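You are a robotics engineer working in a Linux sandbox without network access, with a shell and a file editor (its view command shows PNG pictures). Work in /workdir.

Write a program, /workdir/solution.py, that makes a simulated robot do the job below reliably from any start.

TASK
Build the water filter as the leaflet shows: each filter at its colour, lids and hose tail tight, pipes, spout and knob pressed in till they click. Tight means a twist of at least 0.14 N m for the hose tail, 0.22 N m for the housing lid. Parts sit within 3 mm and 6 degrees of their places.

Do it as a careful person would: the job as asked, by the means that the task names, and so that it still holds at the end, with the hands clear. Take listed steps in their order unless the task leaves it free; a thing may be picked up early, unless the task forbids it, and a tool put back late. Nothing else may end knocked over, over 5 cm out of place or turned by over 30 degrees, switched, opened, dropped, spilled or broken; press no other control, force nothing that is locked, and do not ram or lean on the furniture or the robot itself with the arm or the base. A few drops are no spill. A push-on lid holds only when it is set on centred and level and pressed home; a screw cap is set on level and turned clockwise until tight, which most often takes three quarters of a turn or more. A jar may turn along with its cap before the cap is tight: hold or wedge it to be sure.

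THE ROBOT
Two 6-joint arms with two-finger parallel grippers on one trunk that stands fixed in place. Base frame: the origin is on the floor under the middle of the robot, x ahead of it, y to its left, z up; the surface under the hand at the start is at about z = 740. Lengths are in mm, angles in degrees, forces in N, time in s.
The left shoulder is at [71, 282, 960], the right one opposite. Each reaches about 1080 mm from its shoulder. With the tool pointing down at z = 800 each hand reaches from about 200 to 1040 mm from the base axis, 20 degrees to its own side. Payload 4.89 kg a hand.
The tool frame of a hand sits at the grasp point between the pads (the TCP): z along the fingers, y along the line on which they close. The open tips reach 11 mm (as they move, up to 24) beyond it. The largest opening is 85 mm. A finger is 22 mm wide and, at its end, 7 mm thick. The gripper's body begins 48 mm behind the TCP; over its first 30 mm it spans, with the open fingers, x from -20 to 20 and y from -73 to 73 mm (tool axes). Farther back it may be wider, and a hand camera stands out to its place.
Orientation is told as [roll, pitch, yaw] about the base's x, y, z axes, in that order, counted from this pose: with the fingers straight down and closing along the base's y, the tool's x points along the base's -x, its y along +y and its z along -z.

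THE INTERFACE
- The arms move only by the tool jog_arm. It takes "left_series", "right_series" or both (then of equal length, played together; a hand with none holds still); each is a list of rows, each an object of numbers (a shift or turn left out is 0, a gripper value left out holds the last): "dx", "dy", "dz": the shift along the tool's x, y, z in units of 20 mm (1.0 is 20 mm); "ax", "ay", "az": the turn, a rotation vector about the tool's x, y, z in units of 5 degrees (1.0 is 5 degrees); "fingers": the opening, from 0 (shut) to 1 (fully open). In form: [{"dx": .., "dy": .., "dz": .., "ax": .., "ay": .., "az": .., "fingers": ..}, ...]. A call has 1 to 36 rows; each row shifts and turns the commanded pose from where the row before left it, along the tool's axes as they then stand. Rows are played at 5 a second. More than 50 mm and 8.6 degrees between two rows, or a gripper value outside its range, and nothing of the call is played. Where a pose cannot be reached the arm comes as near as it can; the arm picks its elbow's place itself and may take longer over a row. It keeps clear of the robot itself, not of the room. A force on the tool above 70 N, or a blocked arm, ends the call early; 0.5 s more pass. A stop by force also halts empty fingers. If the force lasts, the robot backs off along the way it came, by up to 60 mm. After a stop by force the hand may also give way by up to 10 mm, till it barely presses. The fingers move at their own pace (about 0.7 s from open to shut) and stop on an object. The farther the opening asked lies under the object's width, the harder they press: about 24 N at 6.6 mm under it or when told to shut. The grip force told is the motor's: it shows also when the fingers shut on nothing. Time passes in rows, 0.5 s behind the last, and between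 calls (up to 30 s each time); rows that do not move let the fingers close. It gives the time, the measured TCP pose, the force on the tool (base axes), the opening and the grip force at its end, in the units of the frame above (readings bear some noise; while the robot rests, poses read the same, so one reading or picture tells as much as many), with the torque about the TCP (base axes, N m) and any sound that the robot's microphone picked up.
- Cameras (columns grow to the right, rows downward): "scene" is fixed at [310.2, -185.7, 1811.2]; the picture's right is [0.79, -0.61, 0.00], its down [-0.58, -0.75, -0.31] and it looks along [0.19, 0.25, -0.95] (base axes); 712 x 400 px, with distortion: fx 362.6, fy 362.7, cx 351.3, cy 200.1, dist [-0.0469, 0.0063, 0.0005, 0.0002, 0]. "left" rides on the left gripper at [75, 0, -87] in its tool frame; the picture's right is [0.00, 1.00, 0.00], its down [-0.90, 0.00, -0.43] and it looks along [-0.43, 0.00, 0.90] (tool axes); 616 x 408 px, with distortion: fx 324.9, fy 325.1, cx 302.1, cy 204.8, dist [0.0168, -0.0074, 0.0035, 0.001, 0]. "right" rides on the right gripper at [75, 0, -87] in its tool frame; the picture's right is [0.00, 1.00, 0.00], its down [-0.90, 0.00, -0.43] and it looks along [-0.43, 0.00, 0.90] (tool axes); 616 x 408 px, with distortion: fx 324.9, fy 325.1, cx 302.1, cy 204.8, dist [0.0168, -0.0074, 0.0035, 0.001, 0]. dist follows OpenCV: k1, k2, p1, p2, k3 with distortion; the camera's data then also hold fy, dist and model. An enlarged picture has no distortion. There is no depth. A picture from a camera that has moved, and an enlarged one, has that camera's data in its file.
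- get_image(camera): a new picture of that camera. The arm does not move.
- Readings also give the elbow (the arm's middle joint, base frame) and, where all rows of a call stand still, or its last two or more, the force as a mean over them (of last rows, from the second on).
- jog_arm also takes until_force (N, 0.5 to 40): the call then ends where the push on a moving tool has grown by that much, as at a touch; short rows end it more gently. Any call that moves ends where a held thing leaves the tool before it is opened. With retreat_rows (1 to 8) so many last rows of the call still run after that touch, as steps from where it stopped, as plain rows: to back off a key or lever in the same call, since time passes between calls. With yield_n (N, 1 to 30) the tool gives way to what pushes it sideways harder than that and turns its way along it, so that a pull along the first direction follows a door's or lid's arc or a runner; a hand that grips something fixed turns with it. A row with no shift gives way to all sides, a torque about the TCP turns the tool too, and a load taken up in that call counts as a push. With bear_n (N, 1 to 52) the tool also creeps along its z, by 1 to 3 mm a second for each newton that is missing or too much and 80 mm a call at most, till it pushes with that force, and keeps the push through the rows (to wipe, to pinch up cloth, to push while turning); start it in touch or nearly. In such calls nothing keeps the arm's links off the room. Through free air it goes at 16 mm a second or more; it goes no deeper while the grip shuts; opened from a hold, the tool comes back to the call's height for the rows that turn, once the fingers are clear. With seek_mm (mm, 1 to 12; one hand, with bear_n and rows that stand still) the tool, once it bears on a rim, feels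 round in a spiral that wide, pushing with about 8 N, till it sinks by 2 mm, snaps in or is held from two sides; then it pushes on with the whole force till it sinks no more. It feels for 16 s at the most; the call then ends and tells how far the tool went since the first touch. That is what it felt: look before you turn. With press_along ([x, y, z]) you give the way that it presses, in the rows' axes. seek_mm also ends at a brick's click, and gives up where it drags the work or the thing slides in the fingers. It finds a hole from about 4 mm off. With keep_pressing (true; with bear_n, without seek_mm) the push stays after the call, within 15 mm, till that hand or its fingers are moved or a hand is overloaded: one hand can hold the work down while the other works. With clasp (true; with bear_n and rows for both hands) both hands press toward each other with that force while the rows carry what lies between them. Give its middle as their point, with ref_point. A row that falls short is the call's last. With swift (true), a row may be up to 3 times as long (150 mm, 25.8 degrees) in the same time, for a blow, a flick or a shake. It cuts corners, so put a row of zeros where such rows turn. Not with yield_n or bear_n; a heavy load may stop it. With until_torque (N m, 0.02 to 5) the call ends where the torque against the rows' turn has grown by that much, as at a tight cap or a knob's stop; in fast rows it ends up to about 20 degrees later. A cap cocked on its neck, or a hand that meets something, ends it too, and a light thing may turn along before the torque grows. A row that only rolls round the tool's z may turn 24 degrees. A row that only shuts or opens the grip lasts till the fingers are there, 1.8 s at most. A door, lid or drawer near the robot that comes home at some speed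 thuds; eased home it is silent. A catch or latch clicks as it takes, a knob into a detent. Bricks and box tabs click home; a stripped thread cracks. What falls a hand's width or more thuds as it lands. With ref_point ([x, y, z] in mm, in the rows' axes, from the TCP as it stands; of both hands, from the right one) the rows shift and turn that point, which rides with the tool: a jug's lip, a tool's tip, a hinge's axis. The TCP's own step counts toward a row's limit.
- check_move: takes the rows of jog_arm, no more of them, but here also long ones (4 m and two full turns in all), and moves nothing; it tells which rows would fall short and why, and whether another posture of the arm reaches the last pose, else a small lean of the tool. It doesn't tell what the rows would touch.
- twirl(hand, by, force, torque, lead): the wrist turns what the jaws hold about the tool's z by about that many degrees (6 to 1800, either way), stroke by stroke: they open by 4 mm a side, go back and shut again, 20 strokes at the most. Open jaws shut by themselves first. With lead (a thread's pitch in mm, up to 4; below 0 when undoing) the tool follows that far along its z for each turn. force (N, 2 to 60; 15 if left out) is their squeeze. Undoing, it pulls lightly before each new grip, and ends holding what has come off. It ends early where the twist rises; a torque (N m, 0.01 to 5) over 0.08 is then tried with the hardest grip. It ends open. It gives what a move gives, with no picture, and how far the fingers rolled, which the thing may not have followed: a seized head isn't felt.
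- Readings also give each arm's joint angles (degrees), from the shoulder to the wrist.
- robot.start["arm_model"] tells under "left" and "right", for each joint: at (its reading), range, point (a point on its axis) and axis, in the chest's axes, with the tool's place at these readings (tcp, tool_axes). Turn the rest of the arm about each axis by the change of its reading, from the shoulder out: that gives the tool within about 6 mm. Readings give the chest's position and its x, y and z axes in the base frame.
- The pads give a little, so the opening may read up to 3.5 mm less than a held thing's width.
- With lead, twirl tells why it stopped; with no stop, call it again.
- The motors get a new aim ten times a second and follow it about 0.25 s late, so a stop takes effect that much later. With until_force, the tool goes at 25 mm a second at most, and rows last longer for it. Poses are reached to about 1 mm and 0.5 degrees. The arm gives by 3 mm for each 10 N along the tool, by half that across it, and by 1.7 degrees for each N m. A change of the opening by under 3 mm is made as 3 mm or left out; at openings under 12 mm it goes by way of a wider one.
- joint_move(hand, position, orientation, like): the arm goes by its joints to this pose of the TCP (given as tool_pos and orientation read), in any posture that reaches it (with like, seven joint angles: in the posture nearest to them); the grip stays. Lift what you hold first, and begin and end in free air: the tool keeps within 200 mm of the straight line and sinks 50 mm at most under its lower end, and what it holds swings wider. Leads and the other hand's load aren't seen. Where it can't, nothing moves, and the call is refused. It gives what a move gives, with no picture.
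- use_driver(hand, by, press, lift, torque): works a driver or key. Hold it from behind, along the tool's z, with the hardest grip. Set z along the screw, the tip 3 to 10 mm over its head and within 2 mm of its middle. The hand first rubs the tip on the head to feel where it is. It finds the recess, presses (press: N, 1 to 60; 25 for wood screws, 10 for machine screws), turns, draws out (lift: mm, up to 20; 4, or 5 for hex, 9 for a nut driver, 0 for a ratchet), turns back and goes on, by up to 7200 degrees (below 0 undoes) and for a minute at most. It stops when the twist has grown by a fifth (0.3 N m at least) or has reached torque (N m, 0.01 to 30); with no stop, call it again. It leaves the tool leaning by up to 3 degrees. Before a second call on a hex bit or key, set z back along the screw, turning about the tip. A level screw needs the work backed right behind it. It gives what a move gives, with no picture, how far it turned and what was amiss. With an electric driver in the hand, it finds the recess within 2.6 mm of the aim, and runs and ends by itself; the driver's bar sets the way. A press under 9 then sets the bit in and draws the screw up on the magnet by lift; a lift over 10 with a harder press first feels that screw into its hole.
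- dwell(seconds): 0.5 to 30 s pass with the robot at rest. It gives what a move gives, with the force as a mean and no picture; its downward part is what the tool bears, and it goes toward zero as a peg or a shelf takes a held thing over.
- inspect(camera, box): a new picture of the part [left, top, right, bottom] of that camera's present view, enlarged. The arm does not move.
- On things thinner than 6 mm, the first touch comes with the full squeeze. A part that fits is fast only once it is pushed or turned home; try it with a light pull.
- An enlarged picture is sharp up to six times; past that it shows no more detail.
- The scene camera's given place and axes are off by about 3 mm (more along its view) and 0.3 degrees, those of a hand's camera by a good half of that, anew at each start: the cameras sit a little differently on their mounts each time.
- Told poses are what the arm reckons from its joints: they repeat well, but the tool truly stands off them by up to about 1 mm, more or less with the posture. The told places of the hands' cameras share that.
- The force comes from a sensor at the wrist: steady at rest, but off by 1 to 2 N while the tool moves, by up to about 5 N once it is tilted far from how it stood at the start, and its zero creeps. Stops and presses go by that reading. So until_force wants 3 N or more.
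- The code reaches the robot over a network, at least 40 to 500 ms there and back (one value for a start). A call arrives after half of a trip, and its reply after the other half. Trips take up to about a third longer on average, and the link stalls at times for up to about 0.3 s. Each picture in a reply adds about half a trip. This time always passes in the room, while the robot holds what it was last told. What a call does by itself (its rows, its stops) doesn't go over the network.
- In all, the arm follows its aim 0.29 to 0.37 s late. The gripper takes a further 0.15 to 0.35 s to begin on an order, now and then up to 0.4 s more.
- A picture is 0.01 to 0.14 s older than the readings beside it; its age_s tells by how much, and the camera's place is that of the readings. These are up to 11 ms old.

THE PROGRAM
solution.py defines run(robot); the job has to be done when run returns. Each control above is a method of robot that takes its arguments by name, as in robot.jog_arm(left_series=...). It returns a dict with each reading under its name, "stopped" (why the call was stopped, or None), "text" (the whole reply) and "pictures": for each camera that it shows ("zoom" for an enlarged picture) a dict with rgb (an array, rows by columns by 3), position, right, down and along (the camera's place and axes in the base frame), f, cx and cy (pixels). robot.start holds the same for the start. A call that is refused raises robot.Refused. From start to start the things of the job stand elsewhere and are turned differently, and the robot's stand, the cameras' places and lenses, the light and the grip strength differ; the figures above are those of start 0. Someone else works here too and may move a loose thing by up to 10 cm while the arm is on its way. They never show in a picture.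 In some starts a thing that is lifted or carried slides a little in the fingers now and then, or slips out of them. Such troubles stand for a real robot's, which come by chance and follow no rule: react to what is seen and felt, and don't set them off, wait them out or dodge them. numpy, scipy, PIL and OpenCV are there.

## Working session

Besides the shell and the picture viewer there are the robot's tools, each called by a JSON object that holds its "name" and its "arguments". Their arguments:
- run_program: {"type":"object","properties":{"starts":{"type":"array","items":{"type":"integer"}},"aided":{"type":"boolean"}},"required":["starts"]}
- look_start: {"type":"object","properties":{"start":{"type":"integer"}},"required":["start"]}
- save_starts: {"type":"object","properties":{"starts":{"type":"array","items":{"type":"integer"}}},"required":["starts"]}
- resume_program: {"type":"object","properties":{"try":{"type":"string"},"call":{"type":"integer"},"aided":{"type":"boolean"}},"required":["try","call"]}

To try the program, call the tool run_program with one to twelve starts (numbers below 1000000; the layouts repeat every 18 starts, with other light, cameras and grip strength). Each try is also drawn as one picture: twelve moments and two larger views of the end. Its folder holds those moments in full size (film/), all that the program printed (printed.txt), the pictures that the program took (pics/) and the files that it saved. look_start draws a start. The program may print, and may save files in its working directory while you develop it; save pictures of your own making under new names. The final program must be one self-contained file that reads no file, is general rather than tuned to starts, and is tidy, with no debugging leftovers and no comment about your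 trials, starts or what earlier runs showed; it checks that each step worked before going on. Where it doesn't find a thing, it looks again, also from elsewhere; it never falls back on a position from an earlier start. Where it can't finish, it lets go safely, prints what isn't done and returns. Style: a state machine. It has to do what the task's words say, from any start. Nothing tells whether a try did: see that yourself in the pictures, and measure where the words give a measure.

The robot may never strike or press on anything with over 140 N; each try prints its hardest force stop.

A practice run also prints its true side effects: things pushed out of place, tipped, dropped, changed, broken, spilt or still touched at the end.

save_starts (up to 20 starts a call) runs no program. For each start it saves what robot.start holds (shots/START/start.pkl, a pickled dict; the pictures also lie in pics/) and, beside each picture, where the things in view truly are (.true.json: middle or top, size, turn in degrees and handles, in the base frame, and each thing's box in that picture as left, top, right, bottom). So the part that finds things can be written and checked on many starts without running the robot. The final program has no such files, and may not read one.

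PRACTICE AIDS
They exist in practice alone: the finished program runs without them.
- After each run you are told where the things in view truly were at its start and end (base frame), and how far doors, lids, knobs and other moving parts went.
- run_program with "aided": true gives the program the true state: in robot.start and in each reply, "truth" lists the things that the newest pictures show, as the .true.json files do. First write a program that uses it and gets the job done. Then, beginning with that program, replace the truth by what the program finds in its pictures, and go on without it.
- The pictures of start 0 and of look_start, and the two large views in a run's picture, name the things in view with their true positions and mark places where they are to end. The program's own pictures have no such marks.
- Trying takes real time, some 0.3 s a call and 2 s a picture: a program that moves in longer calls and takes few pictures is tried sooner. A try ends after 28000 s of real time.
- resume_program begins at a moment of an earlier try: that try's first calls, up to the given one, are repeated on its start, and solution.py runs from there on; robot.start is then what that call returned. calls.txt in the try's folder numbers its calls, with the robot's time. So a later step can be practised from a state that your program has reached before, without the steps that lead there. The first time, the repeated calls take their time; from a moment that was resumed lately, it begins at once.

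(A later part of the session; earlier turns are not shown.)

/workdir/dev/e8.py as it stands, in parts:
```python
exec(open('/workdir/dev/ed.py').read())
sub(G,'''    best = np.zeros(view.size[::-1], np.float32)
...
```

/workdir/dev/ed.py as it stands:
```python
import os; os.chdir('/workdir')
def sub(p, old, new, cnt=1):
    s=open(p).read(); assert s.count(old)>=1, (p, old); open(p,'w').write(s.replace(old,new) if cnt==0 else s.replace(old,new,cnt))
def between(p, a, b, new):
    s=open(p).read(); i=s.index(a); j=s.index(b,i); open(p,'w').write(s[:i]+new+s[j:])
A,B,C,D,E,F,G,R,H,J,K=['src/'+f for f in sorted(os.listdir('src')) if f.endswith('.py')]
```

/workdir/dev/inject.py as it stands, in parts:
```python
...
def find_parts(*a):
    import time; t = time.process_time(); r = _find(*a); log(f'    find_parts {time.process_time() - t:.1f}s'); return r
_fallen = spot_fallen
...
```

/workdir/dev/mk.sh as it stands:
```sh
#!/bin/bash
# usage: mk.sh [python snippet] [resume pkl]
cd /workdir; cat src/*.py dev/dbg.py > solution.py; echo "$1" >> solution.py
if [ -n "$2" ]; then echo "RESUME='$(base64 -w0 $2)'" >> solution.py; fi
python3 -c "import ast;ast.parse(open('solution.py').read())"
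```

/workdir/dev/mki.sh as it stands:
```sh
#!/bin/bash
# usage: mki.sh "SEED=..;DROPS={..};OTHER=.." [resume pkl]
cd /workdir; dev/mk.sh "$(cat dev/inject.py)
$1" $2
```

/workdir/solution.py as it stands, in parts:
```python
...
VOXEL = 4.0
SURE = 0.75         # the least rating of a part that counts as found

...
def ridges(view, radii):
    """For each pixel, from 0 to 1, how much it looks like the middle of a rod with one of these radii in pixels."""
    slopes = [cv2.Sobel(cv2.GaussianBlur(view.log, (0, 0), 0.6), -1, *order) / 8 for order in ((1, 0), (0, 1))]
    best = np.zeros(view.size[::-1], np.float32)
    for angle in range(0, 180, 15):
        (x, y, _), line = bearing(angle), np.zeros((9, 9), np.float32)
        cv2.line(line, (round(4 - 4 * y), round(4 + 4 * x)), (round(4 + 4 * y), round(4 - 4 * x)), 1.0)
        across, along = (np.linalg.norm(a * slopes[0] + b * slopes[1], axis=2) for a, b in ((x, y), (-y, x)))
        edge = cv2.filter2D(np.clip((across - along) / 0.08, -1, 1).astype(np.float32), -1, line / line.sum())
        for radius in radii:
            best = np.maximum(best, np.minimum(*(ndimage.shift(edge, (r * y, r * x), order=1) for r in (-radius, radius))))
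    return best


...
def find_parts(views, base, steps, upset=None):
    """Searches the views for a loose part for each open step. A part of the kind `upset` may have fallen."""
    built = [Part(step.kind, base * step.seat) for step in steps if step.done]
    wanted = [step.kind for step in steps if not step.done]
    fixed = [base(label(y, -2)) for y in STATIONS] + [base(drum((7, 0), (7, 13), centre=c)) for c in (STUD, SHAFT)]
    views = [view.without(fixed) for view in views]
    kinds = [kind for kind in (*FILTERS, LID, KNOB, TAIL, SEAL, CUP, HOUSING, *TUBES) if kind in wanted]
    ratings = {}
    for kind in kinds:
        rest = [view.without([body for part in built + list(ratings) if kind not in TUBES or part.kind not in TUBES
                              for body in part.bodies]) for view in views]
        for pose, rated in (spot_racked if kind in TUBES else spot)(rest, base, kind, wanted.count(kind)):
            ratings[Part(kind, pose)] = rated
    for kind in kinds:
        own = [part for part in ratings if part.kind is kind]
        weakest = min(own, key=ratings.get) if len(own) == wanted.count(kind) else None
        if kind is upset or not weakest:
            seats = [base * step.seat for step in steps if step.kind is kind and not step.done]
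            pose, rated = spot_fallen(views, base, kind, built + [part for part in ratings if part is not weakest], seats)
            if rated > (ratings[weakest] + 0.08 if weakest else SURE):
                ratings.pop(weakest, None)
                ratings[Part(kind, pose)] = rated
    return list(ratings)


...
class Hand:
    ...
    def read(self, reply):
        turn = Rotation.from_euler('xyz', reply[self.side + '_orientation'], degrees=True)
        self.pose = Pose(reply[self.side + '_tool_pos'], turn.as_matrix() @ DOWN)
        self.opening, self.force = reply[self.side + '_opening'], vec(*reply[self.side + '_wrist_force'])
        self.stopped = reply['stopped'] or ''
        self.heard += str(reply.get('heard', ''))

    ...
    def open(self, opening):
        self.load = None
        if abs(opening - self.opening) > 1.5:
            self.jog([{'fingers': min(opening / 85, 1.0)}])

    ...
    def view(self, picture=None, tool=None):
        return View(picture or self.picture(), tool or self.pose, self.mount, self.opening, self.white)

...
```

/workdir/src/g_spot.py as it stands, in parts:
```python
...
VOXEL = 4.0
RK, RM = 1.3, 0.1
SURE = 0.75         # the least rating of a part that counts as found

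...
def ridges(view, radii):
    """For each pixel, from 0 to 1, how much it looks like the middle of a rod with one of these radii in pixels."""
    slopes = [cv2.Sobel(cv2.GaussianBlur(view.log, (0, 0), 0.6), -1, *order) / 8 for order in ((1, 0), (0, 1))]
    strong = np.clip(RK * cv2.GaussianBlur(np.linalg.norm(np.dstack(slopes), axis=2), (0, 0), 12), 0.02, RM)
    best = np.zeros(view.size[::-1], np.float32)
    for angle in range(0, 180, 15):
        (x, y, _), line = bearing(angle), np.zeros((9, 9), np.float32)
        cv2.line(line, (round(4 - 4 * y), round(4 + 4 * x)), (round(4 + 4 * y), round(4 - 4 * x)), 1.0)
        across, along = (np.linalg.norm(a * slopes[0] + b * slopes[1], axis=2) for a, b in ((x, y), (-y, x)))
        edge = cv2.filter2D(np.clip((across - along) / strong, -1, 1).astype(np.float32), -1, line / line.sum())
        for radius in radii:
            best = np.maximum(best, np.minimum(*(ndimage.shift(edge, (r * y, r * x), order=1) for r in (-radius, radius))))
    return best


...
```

```bash
cd /workdir; cat > dev/e9.py <<'E'
exec(open('/workdir/dev/ed.py').read())
between(G,"    strong = np.clip(RK","    best = np.zeros(view.size","")
sub(G,"(across - along) / strong","(across - along) / 0.08")
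sub(G,"RK, RM = 1.3, 0.1\n","")
sub(G,"SURE = 0.75         # the least rating of a part that counts as found","SURE, FAINT = 0.75, 0.65        # the least rating of a part that counts as found, and of a fallen one")
sub(G,"if weakest else SURE):","if weakest else FAINT):")
E
python3 dev/e9.py; sed -i 's/r = _find(\*a); log/r = _find(*a); log/' dev/inject.py; dev/mki.sh "SEED=4;DROPS={'link pipe':.2,'spout':.35,'housing':.18,'lid':.15};OTHER=.13"; python3 -m pyflakes solution.py 2>/dev/null | head
```

```text
(no output)
```

{"name": "run_program", "arguments": {"starts": [343,344,345,346,348,350,351,353,355,356,357,358], "aided": true}}

```text
start 343: the program ran to its end; ended at 1398 s after 557 calls; force stops 0; side effects: none; picture: runs/027_start343/film.png
truly, at the start (base frame, mm): drip cup middle [463.0, -186.0, 763.0], turned 1.0 degrees; filter housing middle [844.0, 229.0, 766.0], turned -124.0 degrees; sediment filter middle [566.0, 158.0, 798.0], turned -88.0 degrees; housing seal middle [481.0, 85.0, 761.0], turned -90.0 degrees; filter housing middle [531.0, 294.0, 802.0], turned 75.0 degrees; carbon filter middle [507.0, 167.0, 798.0], turned -172.0 degrees; housing seal middle [466.0, -268.0, 761.0], turned -90.0 degrees; filter housing middle [429.0, 256.0, 802.0], turned 106.0 degrees; mineral filter middle [671.0, 132.0, 798.0], turned -116.0 degrees; housing seal middle [466.0, -352.0, 761.0], turned -90.0 degrees; hose tail middle [466.0, 7.0, 763.0], turned 67.0 degrees; flow knob middle [482.0, -63.0, 760.0], turned -147.0 degrees; housing lid middle [548.0, -355.0, 768.0], turned 9.0 degrees; link pipe middle [661.0, -321.0, 835.0], turned -90.0 degrees; housing lid middle [561.0, -430.0, 768.0], turned -90.0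 degrees; link pipe middle [661.0, -367.0, 835.0], turned -90.0 degrees
truly, at the end (base frame, mm): drip cup middle [608.0, -230.0, 773.0], turned -29.0 degrees; filter housing middle [631.0, -165.0, 812.0], turned -179.0 degrees; sediment filter middle [630.0, 5.0, 826.0], turned -87.0 degrees; housing seal middle [631.0, -80.0, 852.0], turned -73.0 degrees; filter housing middle [631.0, -80.0, 812.0], turned 1.0 degrees; carbon filter middle [630.0, -80.0, 826.0], turned 156.0 degrees; housing seal middle [631.0, 5.0, 852.0], turned -58.0 degrees; filter housing middle [630.0, 5.0, 812.0], turned 91.0 degrees; mineral filter middle [630.0, -165.0, 826.0], turned -131.0 degrees; housing seal middle [631.0, -165.0, 852.0], turned -72.0 degrees; hose tail middle [672.0, 62.0, 792.0], turned 169.0 degrees; flow knob middle [598.0, 62.0, 785.0], turned -147.0 degrees; housing lid middle [631.0, -80.0, 871.0], turned 71.0 degrees; link pipe middle [654.0, 5.0, 842.0], turned -90.0 degrees; housing lid middle [631.0, -165.0, 871.0], turned -88.0 degrees; link pipe middle [654.0, -80.0, 842.0], turned -90.0 degrees
Trouble: (injected) the housing slipped out of the fingers.
Trouble: (injected) the sediment filter slipped out of the fingers.
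Trouble: (injected) the carbon filter slipped out of the fingers.
Trouble: (injected) the spout slipped out of the fingers.
undone []

start 344: the program ran to its end; ended at 1355 s after 534 calls; force stops 0; side effects: none; picture: runs/027_start344/film.png
truly, at the start (base frame, mm): drip cup middle [664.0, 100.0, 763.0], turned -64.0 degrees; filter housing middle [920.0, 373.0, 802.0], turned 26.0 degrees; sediment filter middle [789.0, 272.0, 798.0], turned -90.0 degrees; housing seal middle [681.0, 185.0, 761.0], turned -90.0 degrees; filter housing middle [736.0, 387.0, 802.0], turned 173.0 degrees; carbon filter middle [711.0, 253.0, 798.0], turned 26.0 degrees; housing seal middle [666.0, -168.0, 761.0], turned -90.0 degrees; filter housing middle [647.0, 344.0, 802.0], turned -151.0 degrees; mineral filter middle [860.0, 228.0, 798.0], turned 116.0 degrees; housing seal middle [666.0, -252.0, 761.0], turned -90.0 degrees; hose tail middle [737.0, 171.0, 763.0], turned 148.0 degrees; flow knob middle [669.0, -28.0, 760.0], turned -4.0 degrees; housing lid middle [770.0, -232.0, 768.0], turned -63.0 degrees; link pipe middle [861.0, -221.0, 835.0], turned -90.0 degrees; housing lid middle [761.0, -330.0, 768.0], turned -90.0 degrees; link pipe middle [861.0, -267.0, 835.0], turned -90.0 degrees
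truly, at the end (base frame, mm): drip cup middle [807.0, -130.0, 773.0], turned -78.0 degrees; filter housing middle [831.0, 105.0, 812.0], turned 1.0 degrees; sediment filter middle [832.0, 104.0, 826.0], turned -105.0 degrees; housing seal middle [831.0, 105.0, 852.0], turned -106.0 degrees; filter housing middle [831.0, -65.0, 812.0], turned 91.0 degrees; filter housing middle [831.0, 20.0, 812.0], turned -179.0 degrees; mineral filter middle [830.0, -65.0, 826.0], turned 87.0 degrees; housing seal middle [831.0, -66.0, 852.0], turned -70.0 degrees; hose tail middle [873.0, 162.0, 792.0], turned -91.0 degrees; flow knob middle [799.0, 162.0, 785.0], turned 10.0 degrees; housing lid middle [831.0, 105.0, 871.0], turned -1.0 degrees; link pipe middle [854.0, 105.0, 842.0], turned -89.0 degrees; housing lid middle [831.0, -65.0, 871.0], turned -86.0 degrees; link pipe middle [854.0, 20.0, 842.0], turned -90.0 degrees; housing lid middle [831.0, 20.0, 871.0], turned -165.0 degrees; link pipe middle [854.0, -65.0, 842.0], turned -90.0 degrees
Trouble: (injected) the hose tail slipped out of the fingers.
Trouble: (injected) the lid slipped out of the fingers.
Trouble: (injected) the link pipe slipped out of the fingers.
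undone []

start 345: the program ran to its end; ended at 1474 s after 620 calls; force stops 0; side effects: none; picture: runs/027_start345/film.png
truly, at the start (base frame, mm): drip cup middle [458.0, -173.0, 763.0], turned -179.0 degrees; filter housing middle [671.0, 247.0, 802.0], turned -62.0 degrees; sediment filter middle [553.0, 143.0, 798.0], turned 25.0 degrees; housing seal middle [431.0, 85.0, 761.0], turned -90.0 degrees; filter housing middle [571.0, 401.0, 766.0], turned 160.0 degrees; carbon filter middle [482.0, 151.0, 798.0], turned 12.0 degrees; housing seal middle [416.0, -268.0, 761.0], turned -90.0 degrees; filter housing middle [360.0, 309.0, 802.0], turned -153.0 degrees; mineral filter middle [689.0, 158.0, 798.0], turned 47.0 degrees; housing seal middle [416.0, -352.0, 761.0], turned -90.0 degrees; hose tail middle [446.0, 5.0, 767.0], turned -90.0 degrees; flow knob middle [448.0, -63.0, 760.0], turned 22.0 degrees; housing lid middle [511.0, -330.0, 768.0], turned -90.0 degrees; link pipe middle [611.0, -321.0, 835.0], turned -90.0 degrees; housing lid middle [511.0, -430.0, 768.0], turned -90.0 degrees; link pipe middle [611.0, -367.0, 835.0], turned -90.0 degrees
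truly, at the end (base frame, mm): drip cup middle [557.0, -230.0, 773.0], turned 166.0 degrees; filter housing middle [581.0, 5.0, 812.0], turned -89.0 degrees; sediment filter middle [581.0, 4.0, 826.0], turned 12.0 degrees; housing seal middle [581.0, 5.0, 852.0], turned -119.0 degrees; filter housing middle [581.0, -165.0, 812.0], turned 91.0 degrees; carbon filter middle [580.0, -80.0, 826.0], turned 1.0 degrees; housing seal middle [581.0, -80.0, 852.0], turned -119.0 degrees; filter housing middle [581.0, -80.0, 812.0], turned -179.0 degrees; mineral filter middle [581.0, -164.0, 826.0], turned 12.0 degrees; housing seal middle [581.0, -165.0, 852.0], turned -71.0 degrees; hose tail middle [623.0, 62.0, 792.0], turned -149.0 degrees; flow knob middle [549.0, 62.0, 785.0], turned 36.0 degrees; housing lid middle [581.0, -80.0, 871.0], turned -82.0 degrees; link pipe middle [604.0, 5.0, 842.0], turned -90.0 degrees; housing lid middle [581.0, -165.0, 871.0], turned -85.0 degrees; link pipe middle [604.0, -80.0, 842.0], turned -90.0 degrees
Trouble: (injected) the hose tail slipped out of the fingers.
Trouble: (injected) the housing slipped out of the fingers.
Trouble: the carbon filter slipped out of the fingers.
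Trouble: (injected) the lid slipped out of the fingers.
Trouble: (injected) the link pipe slipped out of the fingers.
Trouble: (injected) the link pipe slipped out of the fingers.
Trouble: (injected) the spout slipped out of the fingers.
undone []

start 346: the program ran to its end; ended at 1246 s after 573 calls; force stops 0; side effects: none; picture: runs/027_start346/film.png
truly, at the start (base frame, mm): drip cup middle [560.0, -87.0, 763.0], turned -66.0 degrees; filter housing middle [763.0, 342.0, 802.0], turned -77.0 degrees; sediment filter middle [574.0, 269.0, 798.0], turned 139.0 degrees; housing seal middle [531.0, 185.0, 761.0], turned -90.0 degrees; filter housing middle [639.0, 360.0, 802.0], turned -91.0 degrees; carbon filter middle [506.0, 272.0, 798.0], turned 104.0 degrees; housing seal middle [516.0, -168.0, 761.0], turned -90.0 degrees; filter housing middle [498.0, 366.0, 802.0], turned -169.0 degrees; mineral filter middle [709.0, 239.0, 798.0], turned -142.0 degrees; housing seal middle [516.0, -252.0, 761.0], turned -90.0 degrees; hose tail middle [561.0, 72.0, 763.0], turned -65.0 degrees; flow knob middle [515.0, 6.0, 760.0], turned 50.0 degrees; housing lid middle [611.0, -230.0, 768.0], turned -90.0 degrees; link pipe middle [711.0, -221.0, 835.0], turned -90.0 degrees; housing lid middle [611.0, -330.0, 768.0], turned -90.0 degrees; link pipe middle [711.0, -267.0, 835.0], turned -90.0 degrees
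truly, at the end (base frame, mm): drip cup middle [657.0, -130.0, 773.0], turned -65.0 degrees; filter housing middle [681.0, 105.0, 812.0], turned -89.0 degrees; sediment filter middle [682.0, 106.0, 826.0], turned 133.0 degrees; filter housing middle [680.0, -65.0, 812.0], turned -179.0 degrees; carbon filter middle [680.0, 21.0, 826.0], turned 89.0 degrees; housing seal middle [681.0, 21.0, 852.0], turned -115.0 degrees; filter housing middle [681.0, 20.0, 812.0], turned -179.0 degrees; mineral filter middle [680.0, -64.0, 826.0], turned -174.0 degrees; housing seal middle [681.0, -65.0, 852.0], turned -116.0 degrees; hose tail middle [723.0, 162.0, 792.0], turned -105.0 degrees; flow knob middle [649.0, 162.0, 785.0], turned 49.0 degrees; housing lid middle [681.0, 20.0, 871.0], turned -89.0 degrees; link pipe middle [704.0, 20.0, 842.0], turned -90.0 degrees; housing lid middle [680.0, -65.0, 871.0], turned -90.0 degrees; link pipe middle [705.0, 105.0, 842.0], turned -90.0 degrees; housing lid middle [681.0, 105.0, 871.0], turned -69.0 degrees
Trouble: (injected) the housing slipped out of the fingers.
Trouble: the sediment filter slipped out of the fingers.
Trouble: (injected) the lid slipped out of the fingers.
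Trouble: (injected) the link pipe slipped out of the fingers.
undone []

start 348: the program ran to its end; ended at 923 s after 468 calls; force stops 0; side effects: filter pack0 on the floor; picture: runs/027_start348/film.png
truly, at the start (base frame, mm): drip cup middle [602.0, -46.0, 763.0], turned 83.0 degrees; filter housing middle [778.0, 409.0, 802.0], turned -115.0 degrees; sediment filter middle [734.0, 239.0, 798.0], turned -38.0 degrees; housing seal middle [581.0, 185.0, 761.0], turned -90.0 degrees; filter housing middle [689.0, 360.0, 802.0], turned -91.0 degrees; carbon filter middle [558.0, 257.0, 798.0], turned -54.0 degrees; housing seal middle [566.0, -168.0, 761.0], turned -90.0 degrees; filter housing middle [565.0, 362.0, 802.0], turned -167.0 degrees; mineral filter middle [838.0, 175.0, 798.0], turned 40.0 degrees; housing seal middle [566.0, -252.0, 761.0], turned -90.0 degrees; hose tail middle [613.0, 102.0, 763.0], turned 23.0 degrees; flow knob middle [596.0, 10.0, 760.0], turned -90.0 degrees; housing lid middle [676.0, -238.0, 768.0], turned -49.0 degrees; link pipe middle [761.0, -221.0, 835.0], turned -90.0 degrees; housing lid middle [661.0, -330.0, 768.0], turned -90.0 degrees; link pipe middle [761.0, -267.0, 835.0], turned -90.0 degrees
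truly, at the end (base frame, mm): drip cup middle [708.0, -130.0, 773.0], turned 37.0 degrees; filter housing middle [731.0, 20.0, 812.0], turned 179.0 degrees; housing seal middle [581.0, 185.0, 761.0], turned -90.0 degrees; filter housing middle [731.0, -64.0, 812.0], turned -180.0 degrees; carbon filter middle [558.0, 257.0, 798.0], turned -54.0 degrees; housing seal middle [566.0, -168.0, 761.0], turned -90.0 degrees; filter housing middle [731.0, 106.0, 812.0], turned 179.0 degrees; mineral filter middle [654.0, 275.0, 798.0], turned 55.0 degrees; housing seal middle [566.0, -252.0, 761.0], turned -90.0 degrees; hose tail middle [773.0, 162.0, 792.0], turned -148.0 degrees; flow knob middle [699.0, 162.0, 785.0], turned -90.0 degrees; housing lid middle [676.0, -238.0, 768.0], turned -49.0 degrees; link pipe middle [761.0, -221.0, 835.0], turned -90.0 degrees; housing lid middle [661.0, -330.0, 768.0], turned -90.0 degrees; link pipe middle [761.0, -267.0, 835.0], turned -90.0 degrees; housing lid middle [584.0, -370.0, 768.0], turned -76.0 degrees
Trouble: (injected) the housing slipped out of the fingers.
Trouble: (injected) the sediment filter slipped out of the fingers.
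Trouble: no sediment filter is in sight and in reach.
Trouble: no sediment filter is in sight and in reach.
Trouble: no sediment filter is in sight and in reach.
Trouble: no sediment filter is in sight and in reach.
Trouble: no sediment filter is in sight and in reach.
Trouble: no sediment filter is in sight and in reach.
Trouble: no sediment filter is in sight and in reach.
Trouble: no sediment filter is in sight and in reach.
Trouble: no sediment filter is in sight and in reach.
Trouble: no sediment filter is in sight and in reach.
Trouble: no sediment filter is in sight and in reach.
undone [6, 7, 8, 9, 10, 11, 12, 13, 14, 15, 16, 17, 18]

start 350: the program ran to its end; ended at 1144 s after 500 calls; force stops 0; side effects: none; picture: runs/027_start350/film.png
truly, at the start (base frame, mm): drip cup middle [537.0, -107.0, 763.0], turned 6.0 degrees; filter housing middle [721.0, 346.0, 802.0], turned 34.0 degrees; sediment filter middle [630.0, 172.0, 798.0], turned 2.0 degrees; housing seal middle [531.0, 135.0, 761.0], turned -90.0 degrees; filter housing middle [630.0, 357.0, 802.0], turned -71.0 degrees; carbon filter middle [547.0, 222.0, 798.0], turned -90.0 degrees; housing seal middle [516.0, -218.0, 761.0], turned -90.0 degrees; filter housing middle [520.0, 356.0, 802.0], turned 19.0 degrees; mineral filter middle [791.0, 169.0, 798.0], turned -34.0 degrees; housing seal middle [516.0, -302.0, 761.0], turned -90.0 degrees; hose tail middle [587.0, 88.0, 763.0], turned -179.0 degrees; flow knob middle [527.0, -38.0, 760.0], turned 175.0 degrees; housing lid middle [611.0, -280.0, 768.0], turned -90.0 degrees; link pipe middle [711.0, -271.0, 835.0], turned -90.0 degrees; housing lid middle [607.0, -434.0, 768.0], turned 83.0 degrees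; link pipe middle [711.0, -317.0, 835.0], turned -90.0 degrees
truly, at the end (base frame, mm): drip cup middle [658.0, -180.0, 773.0], turned -24.0 degrees; filter housing middle [681.0, -30.0, 812.0], turned 1.0 degrees; sediment filter middle [680.0, 56.0, 826.0], turned 3.0 degrees; housing seal middle [680.0, 55.0, 852.0], turned -107.0 degrees; filter housing middle [680.0, 55.0, 812.0], turned -89.0 degrees; carbon filter middle [680.0, -31.0, 826.0], turned -120.0 degrees; housing seal middle [681.0, -30.0, 852.0], turned -115.0 degrees; filter housing middle [681.0, -115.0, 812.0], turned 1.0 degrees; mineral filter middle [682.0, -114.0, 826.0], turned -49.0 degrees; flow knob middle [648.0, 112.0, 785.0], turned -125.0 degrees; housing lid middle [680.0, 55.0, 871.0], turned -69.0 degrees; link pipe middle [704.0, 55.0, 842.0], turned -89.0 degrees; housing lid middle [681.0, -115.0, 871.0], turned 112.0 degrees; link pipe middle [704.0, -30.0, 842.0], turned -90.0 degrees; housing lid middle [681.0, -30.0, 871.0], turned -60.0 degrees; link pipe middle [705.0, -115.0, 842.0], turned -90.0 degrees
Trouble: the hose tail was missed.
Trouble: (injected) the housing slipped out of the fingers.
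Trouble: (injected) the link pipe slipped out of the fingers.
undone []

start 351: the program ran to its end; ended at 1294 s after 547 calls; force stops 0; side effects: none; picture: runs/027_start351/film.png
truly, at the start (base frame, mm): drip cup middle [560.0, -93.0, 763.0], turned 159.0 degrees; filter housing middle [810.0, 509.0, 766.0], turned 7.0 degrees; sediment filter middle [723.0, 232.0, 798.0], turned 165.0 degrees; housing seal middle [581.0, 185.0, 761.0], turned -90.0 degrees; filter housing middle [693.0, 382.0, 802.0], turned 76.0 degrees; carbon filter middle [575.0, 276.0, 798.0], turned -137.0 degrees; housing seal middle [566.0, -168.0, 761.0], turned -90.0 degrees; filter housing middle [552.0, 379.0, 802.0], turned 8.0 degrees; mineral filter middle [817.0, 284.0, 798.0], turned -94.0 degrees; housing seal middle [566.0, -252.0, 761.0], turned -90.0 degrees; hose tail middle [613.0, 92.0, 763.0], turned -69.0 degrees; flow knob middle [596.0, 10.0, 760.0], turned -90.0 degrees; housing lid middle [661.0, -230.0, 768.0], turned -90.0 degrees; link pipe middle [761.0, -221.0, 835.0], turned -90.0 degrees; housing lid middle [657.0, -401.0, 765.0], turned 170.0 degrees; link pipe middle [761.0, -267.0, 835.0], turned -90.0 degrees
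truly, at the end (base frame, mm): drip cup middle [707.0, -130.0, 773.0], turned 130.0 degrees; filter housing middle [731.0, -65.0, 812.0], turned -89.0 degrees; sediment filter middle [732.0, 106.0, 826.0], turned 156.0 degrees; housing seal middle [730.0, -65.0, 852.0], turned -88.0 degrees; filter housing middle [731.0, 20.0, 812.0], turned 1.0 degrees; carbon filter middle [730.0, 20.0, 826.0], turned -158.0 degrees; housing seal middle [730.0, 20.0, 852.0], turned -65.0 degrees; filter housing middle [731.0, 105.0, 812.0], turned 1.0 degrees; mineral filter middle [730.0, -65.0, 826.0], turned -123.0 degrees; housing seal middle [731.0, 105.0, 852.0], turned -59.0 degrees; hose tail middle [773.0, 162.0, 792.0], turned -117.0 degrees; flow knob middle [699.0, 162.0, 785.0], turned -90.0 degrees; housing lid middle [731.0, 20.0, 871.0], turned -85.0 degrees; link pipe middle [754.0, 20.0, 842.0], turned -90.0 degrees; housing lid middle [731.0, -65.0, 871.0], turned -131.0 degrees; link pipe middle [754.0, 105.0, 842.0], turned -90.0 degrees
Trouble: the housing is not where it was.
Trouble: (injected) the carbon filter slipped out of the fingers.
Trouble: the seal slipped out of the fingers.
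Trouble: (injected) the seal slipped out of the fingers.
Trouble: (injected) the link pipe slipped out of the fingers.
undone []

start 353: the program did not end by itself; ended at 446 s after 190 calls; force stops 0; side effects: none; picture: runs/027_start353/film.png
truly, at the start (base frame, mm): drip cup middle [659.0, -63.0, 763.0], turned 101.0 degrees; filter housing middle [1034.0, 393.0, 766.0], turned 114.0 degrees; sediment filter middle [759.0, 247.0, 798.0], turned 19.0 degrees; housing seal middle [681.0, 185.0, 761.0], turned -90.0 degrees; filter housing middle [706.0, 488.0, 766.0], turned -34.0 degrees; carbon filter middle [697.0, 272.0, 798.0], turned -90.0 degrees; housing seal middle [666.0, -168.0, 761.0], turned -90.0 degrees; filter housing middle [618.0, 108.0, 802.0], turned 165.0 degrees; mineral filter middle [851.0, 272.0, 798.0], turned -120.0 degrees; housing seal middle [666.0, -252.0, 761.0], turned -90.0 degrees; hose tail middle [706.0, 83.0, 763.0], turned 97.0 degrees; flow knob middle [730.0, -21.0, 760.0], turned 139.0 degrees; housing lid middle [761.0, -230.0, 768.0], turned -90.0 degrees; link pipe middle [861.0, -221.0, 835.0], turned -90.0 degrees; housing lid middle [761.0, -330.0, 768.0], turned -90.0 degrees; link pipe middle [861.0, -267.0, 835.0], turned -90.0 degrees
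truly, at the end (base frame, mm): drip cup middle [808.0, -130.0, 773.0], turned 101.0 degrees; filter housing middle [691.0, 2.0, 802.0], turned 130.0 degrees; sediment filter middle [759.0, 247.0, 798.0], turned 19.0 degrees; housing seal middle [681.0, 185.0, 761.0], turned -90.0 degrees; filter housing middle [831.0, 20.0, 812.0], turned -179.0 degrees; carbon filter middle [697.0, 272.0, 798.0], turned -90.0 degrees; housing seal middle [666.0, -168.0, 761.0], turned -90.0 degrees; filter housing middle [831.0, 105.0, 812.0], turned -180.0 degrees; mineral filter middle [851.0, 272.0, 798.0], turned -120.0 degrees; housing seal middle [666.0, -252.0, 761.0], turned -90.0 degrees; hose tail middle [872.0, 162.0, 792.0], turned -159.0 degrees; flow knob middle [798.0, 162.0, 785.0], turned 151.0 degrees; housing lid middle [761.0, -230.0, 768.0], turned -90.0 degrees; link pipe middle [861.0, -221.0, 835.0], turned -90.0 degrees; housing lid middle [761.0, -330.0, 768.0], turned -90.0 degrees; link pipe middle [861.0, -267.0, 835.0], turned -90.0 degrees
Trouble: the housing slipped out of the fingers.

start 355: the program ran to its end; ended at 1477 s after 517 calls; force stops 0; side effects: none; picture: runs/027_start355/film.png
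truly, at the start (base frame, mm): drip cup middle [584.0, -164.0, 763.0], turned 40.0 degrees; filter housing middle [835.0, 224.0, 802.0], turned -36.0 degrees; sediment filter middle [755.0, 199.0, 798.0], turned -100.0 degrees; housing seal middle [581.0, 85.0, 761.0], turned -90.0 degrees; filter housing middle [745.0, 292.0, 802.0], turned 88.0 degrees; carbon filter middle [606.0, 189.0, 798.0], turned -4.0 degrees; housing seal middle [566.0, -268.0, 761.0], turned -90.0 degrees; filter housing middle [527.0, 281.0, 802.0], turned 3.0 degrees; mineral filter middle [821.0, 140.0, 798.0], turned 63.0 degrees; housing seal middle [566.0, -352.0, 761.0], turned -90.0 degrees; hose tail middle [580.0, -5.0, 763.0], turned -159.0 degrees; flow knob middle [596.0, -90.0, 760.0], turned -90.0 degrees; housing lid middle [669.0, -319.0, 768.0], turned 83.0 degrees; link pipe middle [761.0, -321.0, 835.0], turned -90.0 degrees; housing lid middle [628.0, -502.0, 765.0], turned -71.0 degrees; link pipe middle [761.0, -367.0, 835.0], turned -90.0 degrees
truly, at the end (base frame, mm): drip cup middle [708.0, -231.0, 773.0], turned 25.0 degrees; filter housing middle [731.0, -80.0, 812.0], turned -89.0 degrees; sediment filter middle [730.0, 4.0, 826.0], turned -114.0 degrees; housing seal middle [731.0, -80.0, 852.0], turned -123.0 degrees; filter housing middle [731.0, -165.0, 812.0], turned 1.0 degrees; carbon filter middle [730.0, -81.0, 826.0], turned -89.0 degrees; housing seal middle [730.0, -165.0, 852.0], turned -147.0 degrees; filter housing middle [730.0, 5.0, 812.0], turned 1.0 degrees; mineral filter middle [730.0, -166.0, 826.0], turned 48.0 degrees; housing seal middle [730.0, 5.0, 852.0], turned -72.0 degrees; hose tail middle [772.0, 62.0, 792.0], turned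 10.0 degrees; flow knob middle [698.0, 62.0, 785.0], turned -75.0 degrees; housing lid middle [731.0, -80.0, 871.0], turned 69.0 degrees; link pipe middle [754.0, -80.0, 842.0], turned -90.0 degrees; housing lid middle [731.0, -165.0, 871.0], turned 4.0 degrees; link pipe middle [754.0, 5.0, 842.0], turned -90.0 degrees
Trouble: the knob was missed.
Trouble: (injected) the carbon filter slipped out of the fingers.
Trouble: (injected) the seal slipped out of the fingers.
undone []

start 356: the program ran to its end; ended at 1222 s after 528 calls; force stops 0; side effects: none; picture: runs/027_start356/film.png
truly, at the start (base frame, mm): drip cup middle [574.0, -191.0, 763.0], turned -121.0 degrees; filter housing middle [753.0, 388.0, 766.0], turned 36.0 degrees; sediment filter middle [665.0, 186.0, 798.0], turned 31.0 degrees; housing seal middle [581.0, 85.0, 761.0], turned -90.0 degrees; filter housing middle [747.0, 210.0, 802.0], turned 116.0 degrees; carbon filter middle [578.0, 150.0, 798.0], turned -172.0 degrees; housing seal middle [566.0, -268.0, 761.0], turned -90.0 degrees; filter housing middle [538.0, 285.0, 802.0], turned 53.0 degrees; mineral filter middle [826.0, 194.0, 798.0], turned -46.0 degrees; housing seal middle [566.0, -352.0, 761.0], turned -90.0 degrees; hose tail middle [596.0, 5.0, 767.0], turned -90.0 degrees; flow knob middle [569.0, -102.0, 760.0], turned 175.0 degrees; housing lid middle [661.0, -330.0, 768.0], turned -90.0 degrees; link pipe middle [761.0, -321.0, 835.0], turned -90.0 degrees; housing lid middle [661.0, -430.0, 768.0], turned -90.0 degrees; link pipe middle [761.0, -367.0, 835.0], turned -90.0 degrees
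truly, at the end (base frame, mm): drip cup middle [707.0, -230.0, 773.0], turned -151.0 degrees; filter housing middle [731.0, -165.0, 812.0], turned 1.0 degrees; sediment filter middle [730.0, 5.0, 826.0], turned 35.0 degrees; housing seal middle [730.0, -165.0, 852.0], turned -72.0 degrees; filter housing middle [731.0, -80.0, 812.0], turned 91.0 degrees; carbon filter middle [732.0, -80.0, 826.0], turned 162.0 degrees; housing seal middle [731.0, 6.0, 852.0], turned -80.0 degrees; filter housing middle [731.0, 5.0, 812.0], turned 1.0 degrees; mineral filter middle [730.0, -165.0, 826.0], turned -67.0 degrees; housing seal middle [731.0, -80.0, 852.0], turned -76.0 degrees; hose tail middle [773.0, 62.0, 792.0], turned -90.0 degrees; flow knob middle [699.0, 62.0, 785.0], turned -169.0 degrees; housing lid middle [731.0, -80.0, 871.0], turned -58.0 degrees; link pipe middle [754.0, 5.0, 842.0], turned -90.0 degrees; housing lid middle [731.0, -165.0, 871.0], turned -103.0 degrees; link pipe middle [754.0, -80.0, 842.0], turned -90.0 degrees
Trouble: (injected) the housing slipped out of the fingers.
Trouble: the housing slipped out of the fingers.
Trouble: (injected) the mineral filter slipped out of the fingers.
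Trouble: (injected) the lid slipped out of the fingers.
undone []

start 357: the program ran to its end; ended at 2281 s after 827 calls; force stops 0; side effects: none; picture: runs/027_start357/film.png
truly, at the start (base frame, mm): drip cup middle [607.0, -159.0, 763.0], turned -96.0 degrees; filter housing middle [806.0, 278.0, 802.0], turned -100.0 degrees; sediment filter middle [660.0, 154.0, 798.0], turned 126.0 degrees; housing seal middle [581.0, 85.0, 761.0], turned -90.0 degrees; filter housing middle [708.0, 260.0, 802.0], turned 180.0 degrees; carbon filter middle [597.0, 172.0, 798.0], turned -90.0 degrees; housing seal middle [566.0, -268.0, 761.0], turned -90.0 degrees; filter housing middle [567.0, 241.0, 802.0], turned 160.0 degrees; mineral filter middle [772.0, 124.0, 798.0], turned 180.0 degrees; housing seal middle [566.0, -352.0, 761.0], turned -90.0 degrees; hose tail middle [609.0, 19.0, 763.0], turned 100.0 degrees; flow knob middle [575.0, -56.0, 760.0], turned 92.0 degrees; housing lid middle [663.0, -340.0, 768.0], turned 96.0 degrees; link pipe middle [761.0, -321.0, 835.0], turned -90.0 degrees; housing lid middle [661.0, -430.0, 768.0], turned -90.0 degrees; link pipe middle [761.0, -367.0, 835.0], turned -90.0 degrees
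truly, at the end (base frame, mm): drip cup middle [707.0, -230.0, 773.0], turned -112.0 degrees; filter housing middle [731.0, -80.0, 812.0], turned -180.0 degrees; sediment filter middle [660.0, 154.0, 798.0], turned 126.0 degrees; housing seal middle [581.0, 85.0, 761.0], turned -90.0 degrees; filter housing middle [848.0, 31.0, 774.0], turned 90.0 degrees; carbon filter middle [597.0, 172.0, 798.0], turned -90.0 degrees; housing seal middle [566.0, -268.0, 761.0], turned -90.0 degrees; filter housing middle [731.0, 5.0, 812.0], turned 90.0 degrees; mineral filter middle [624.0, -229.0, 798.0], turned 145.0 degrees; housing seal middle [566.0, -352.0, 761.0], turned -90.0 degrees; hose tail middle [773.0, 62.0, 792.0], turned -175.0 degrees; flow knob middle [699.0, 62.0, 785.0], turned 92.0 degrees; housing lid middle [663.0, -340.0, 768.0], turned 96.0 degrees; link pipe middle [761.0, -321.0, 835.0], turned -90.0 degrees; housing lid middle [661.0, -430.0, 768.0], turned -90.0 degrees; link pipe middle [761.0, -367.0, 835.0], turned -90.0 degrees
Trouble: (injected) the mineral filter slipped out of the fingers.
Trouble: (injected) the housing slipped out of the fingers.
undone [5, 6, 7, 8, 9, 10, 11, 12, 13, 14, 15, 16, 17, 18]

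start 358: the program ran to its end; ended at 1241 s after 537 calls; force stops 0; side effects: none; picture: runs/027_start358/film.png
truly, at the start (base frame, mm): drip cup middle [486.0, -118.0, 763.0], turned 160.0 degrees; filter housing middle [800.0, 439.0, 766.0], turned 148.0 degrees; sediment filter middle [589.0, 222.0, 798.0], turned -90.0 degrees; housing seal middle [481.0, 135.0, 761.0], turned -90.0 degrees; filter housing middle [409.0, 442.0, 766.0], turned -146.0 degrees; carbon filter middle [530.0, 213.0, 798.0], turned -91.0 degrees; housing seal middle [466.0, -218.0, 761.0], turned -90.0 degrees; filter housing middle [456.0, 265.0, 802.0], turned 59.0 degrees; mineral filter middle [681.0, 222.0, 798.0], turned -90.0 degrees; housing seal middle [466.0, -302.0, 761.0], turned -90.0 degrees; hose tail middle [506.0, 9.0, 763.0], turned 133.0 degrees; flow knob middle [466.0, -36.0, 760.0], turned 75.0 degrees; housing lid middle [579.0, -305.0, 768.0], turned -23.0 degrees; link pipe middle [661.0, -271.0, 835.0], turned -90.0 degrees; housing lid middle [532.0, -447.0, 767.0], turned -158.0 degrees; link pipe middle [661.0, -317.0, 835.0], turned -90.0 degrees
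truly, at the end (base frame, mm): drip cup middle [608.0, -180.0, 773.0], turned 161.0 degrees; filter housing middle [631.0, -115.0, 812.0], turned 89.0 degrees; sediment filter middle [631.0, 56.0, 826.0], turned -19.0 degrees; housing seal middle [481.0, 135.0, 761.0], turned -90.0 degrees; filter housing middle [631.0, -30.0, 812.0], turned 0.0 degrees; carbon filter middle [629.0, -30.0, 826.0], turned -111.0 degrees; housing seal middle [466.0, -218.0, 761.0], turned -90.0 degrees; filter housing middle [631.0, 55.0, 812.0], turned 0.0 degrees; mineral filter middle [815.0, 62.0, 788.0], turned -6.0 degrees; housing seal middle [466.0, -302.0, 761.0], turned -90.0 degrees; hose tail middle [673.0, 112.0, 792.0], turned 46.0 degrees; flow knob middle [599.0, 112.0, 785.0], turned 75.0 degrees; housing lid middle [579.0, -305.0, 768.0], turned -23.0 degrees; link pipe middle [661.0, -271.0, 835.0], turned -90.0 degrees; housing lid middle [532.0, -447.0, 767.0], turned -158.0 degrees; link pipe middle [661.0, -317.0, 835.0], turned -90.0 degrees
Trouble: (injected) the sediment filter slipped out of the fingers.
Trouble: (injected) the mineral filter slipped out of the fingers.
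Trouble: no mineral filter is in sight and in reach.
Trouble: no mineral filter is in sight and in reach.
Trouble: no mineral filter is in sight and in reach.
Trouble: no mineral filter is in sight and in reach.
Trouble: no mineral filter is in sight and in reach.
Trouble: no mineral filter is in sight and in reach.
Trouble: no mineral filter is in sight and in reach.
Trouble: no mineral filter is in sight and in reach.
Trouble: no mineral filter is in sight and in reach.
Trouble: no mineral filter is in sight and in reach.
Trouble: no mineral filter is in sight and in reach.
undone [8, 9, 10, 11, 12, 13, 14, 15, 16, 17, 18]
```

```bash
cd /workdir; ls runs | tail -15; ls runs/027_start353 | head -30; tail -30 runs/027_start353/printed.txt; wc -l src/*.py
```

```text
026_start339
026_start340
026_start341
027_start343
027_start344
027_start345
027_start346
027_start348
027_start350
027_start351
027_start353
027_start355
027_start356
027_start357
027_start358
calls.txt
film
film.png
log.txt
pics
printed.txt
s000_find_base.pkl
s005_survey.pkl
s018_approach.pkl
s018_plan.pkl
s021_grasp.pkl
s026_carry.pkl
s027_aim.pkl
s029_lower.pkl
s030_release.pkl
s032_check.pkl
s033_approach.pkl
s033_plan.pkl
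s037_grasp.pkl
s042_carry.pkl
s043_aim.pkl
s045_lower.pkl
s046_press.pkl
s047_release.pkl
s049_check.pkl
s050_approach.pkl
s050_plan.pkl
s053_grasp.pkl
s058_carry.pkl
s059_aim.pkl
Trouble: the housing slipped out of the fingers.
  116 src/a_geom.py
   48 src/b_arm.py
   92 src/c_view.py
  221 src/d_fit.py
   56 src/e_base.py
  138 src/f_kinds.py
  339 src/g_spot.py
   89 src/h_room.py
  155 src/i_hand.py
  324 src/j_plan.py
  419 src/k_job.py
 1997 total
```

```bash
cd /workdir; tail -40 runs/027_start353/log.txt; tail -12 runs/027_start353/calls.txt | cut -c1-300
```

```text
[156] APPROACH housing right spin 315 lean 0 cost 0.1 drop 0.0 seat from [693.2, 20.0, 801.5] to [830.4, -64.6, 759.5]
  157 t397.9 r 1  [635.7, -13.1, 854.0] [-0.2, -54.1, 30.6] F [0.6, -1.1, 0.3] M [0.11, 0.08, 0.12] op 69.5   
  158 t401.1 r 12  [693.0, 19.6, 909.8] [0.1, 0.1, 0.1] F [1.3, 0.5, 0.6] M [-0.07, 0.18, 0.0] op 69.5   
  159 get_image right
    sight 1.19 [-0.4, -0.1, -0.0] [-0.0, -0.0, -2.4] err [-0.0, -0.4, -0.5] tilt 0.0/0
[159] GRASP 
  160 t402.2 r 1  [693.1, 19.5, 895.2] [0.1, 0.1, -2.0] F [1.0, 0.6, 1.2] M [-0.07, 0.14, 0.0] op 69.5   
  161 t405.2 r 11 {'until_force': 6} [692.9, 19.8, 841.1] [-0.1, -0.2, -2.4] F [1.0, 0.6, 0.7] M [-0.07, 0.15, 0.0] op 69.5   
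  162 t407.2 r 1  [692.9, 19.8, 841.1] [0.0, -0.2, -2.4] F [0.9, 0.4, 0.8] M [-0.04, 0.15, 0.01] op 54.0 28.9  
  163 t409.5 r 3  [693.8, 21.2, 877.0] [0.2, -0.4, -2.3] F [1.1, 2.9, 7.5] M [0.17, 0.09, -0.02] op 8.4 28.7 row 3: the held thing left the tool {'stopped in row 3 (right hand)': 'the held thing left the tool; the commanded pose is now the measured one'}
!! Trouble: the housing slipped out of the fingers.
[163] RECOVER 
  164 t411.5 r 1  [693.7, 21.2, 876.5] [0.3, -0.4, -2.3] F [0.8, 1.2, 0.8] M [-0.15, 0.11, 0.0] op 22.9   
  165 t413.3 r 5  [692.7, 20.2, 942.3] [-0.1, -0.1, -2.3] F [1.2, 0.1, 0.3] M [0.0, 0.18, -0.01] op 22.9   
[165] SURVEY 
  166 t415.1 r 1  [692.9, 20.2, 943.1] [-0.1, -0.1, -2.3] F [1.1, 0.4, 0.8] M [-0.05, 0.15, -0.01] op 84.8   
  167 t417.3 r 7  [577.2, -86.1, 1089.1] [0.0, 0.0, 0.0] F [0.8, 0.9, 0.2] M [-0.11, 0.11, -0.01] op 85.3   
  168 get_image right
  169 t419.0 r 4  [638.3, -87.7, 1089.4] [0.0, 0.0, 0.0] F [1.2, 0.4, 0.1] M [-0.06, 0.18, 0.0] op 84.8 0.1  
  170 get_image right
  171 t421.3 r 7  [764.6, -257.4, 1090.3] [-0.1, -0.2, 0.0] F [1.4, 0.9, 0.9] M [-0.11, 0.2, -0.01] op 84.8 0.1  
  172 get_image right
  173 t423.4 r 6  [639.4, -327.6, 1089.8] [0.0, 0.0, 0.0] F [1.3, 0.9, -0.3] M [-0.1, 0.2, 0.0] op 84.8 0.1  
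  174 get_image right
  175 t426.4 r 10  [329.8, -399.9, 1100.0] [0.1, 0.0, 0.0] F [1.5, 0.1, 0.3] M [0.01, 0.22, -0.01] op 84.8   
  176 t427.9 l 1  [330.6, 450.2, 1100.9] [-0.1, 0.2, -0.2] F [0.2, -0.4, 0.5] M [0.07, 0.02, 0.0] op 84.8   
  177 t431.7 l 15  [717.3, 44.4, 1088.9] [0.0, 0.1, -0.2] F [0.2, 0.1, 0.4] M [-0.01, 0.02, -0.02] op 84.8   
  178 get_image left
  179 t434.1 l 7  [497.5, 42.2, 1089.4] [-0.1, -0.1, 0.3] F [0.8, -0.4, 0.3] M [0.08, 0.11, 0.01] op 84.8 0.2  
  180 get_image left
  181 t436.8 l 9  [803.0, 102.1, 1089.7] [0.3, 0.0, -0.2] F [-0.2, -0.7, -0.3] M [0.09, -0.04, 0.03] op 84.8   
  182 get_image left
  183 t439.3 l 8  [576.4, 173.2, 1089.0] [-0.1, -0.1, 0.1] F [0.1, -0.8, 0.0] M [0.12, 0.02, 0.0] op 84.8   
  184 get_image left
  185 t441.0 l 4  [638.1, 193.0, 1089.7] [-0.1, 0.0, 0.1] F [0.0, -1.0, 0.0] M [0.17, -0.01, 0.01] op 84.8 0.1  
  186 get_image left
  187 t443.8 l 9  [821.7, 442.5, 1088.9] [-0.2, 0.0, 0.1] F [-0.2, -0.6, 0.0] M [0.1, -0.05, -0.01] op 84.8   
  188 get_image left
  189 t446.2 l 7  [637.0, 472.2, 1090.3] [0.2, 0.0, 0.0] F [0.5, -0.7, 0.1] M [0.14, 0.06, 0.02] op 84.8 0.1  
  190 get_image left
179 434.1 s jog_arm
180 434.1 s get_image
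181 436.8 s jog_arm
182 436.9 s get_image
183 439.3 s jog_arm
184 439.4 s get_image
185 441.0 s jog_arm
186 441.1 s get_image
187 443.8 s jog_arm
188 443.9 s get_image
189 446.2 s jog_arm
190 446.3 s get_image
```

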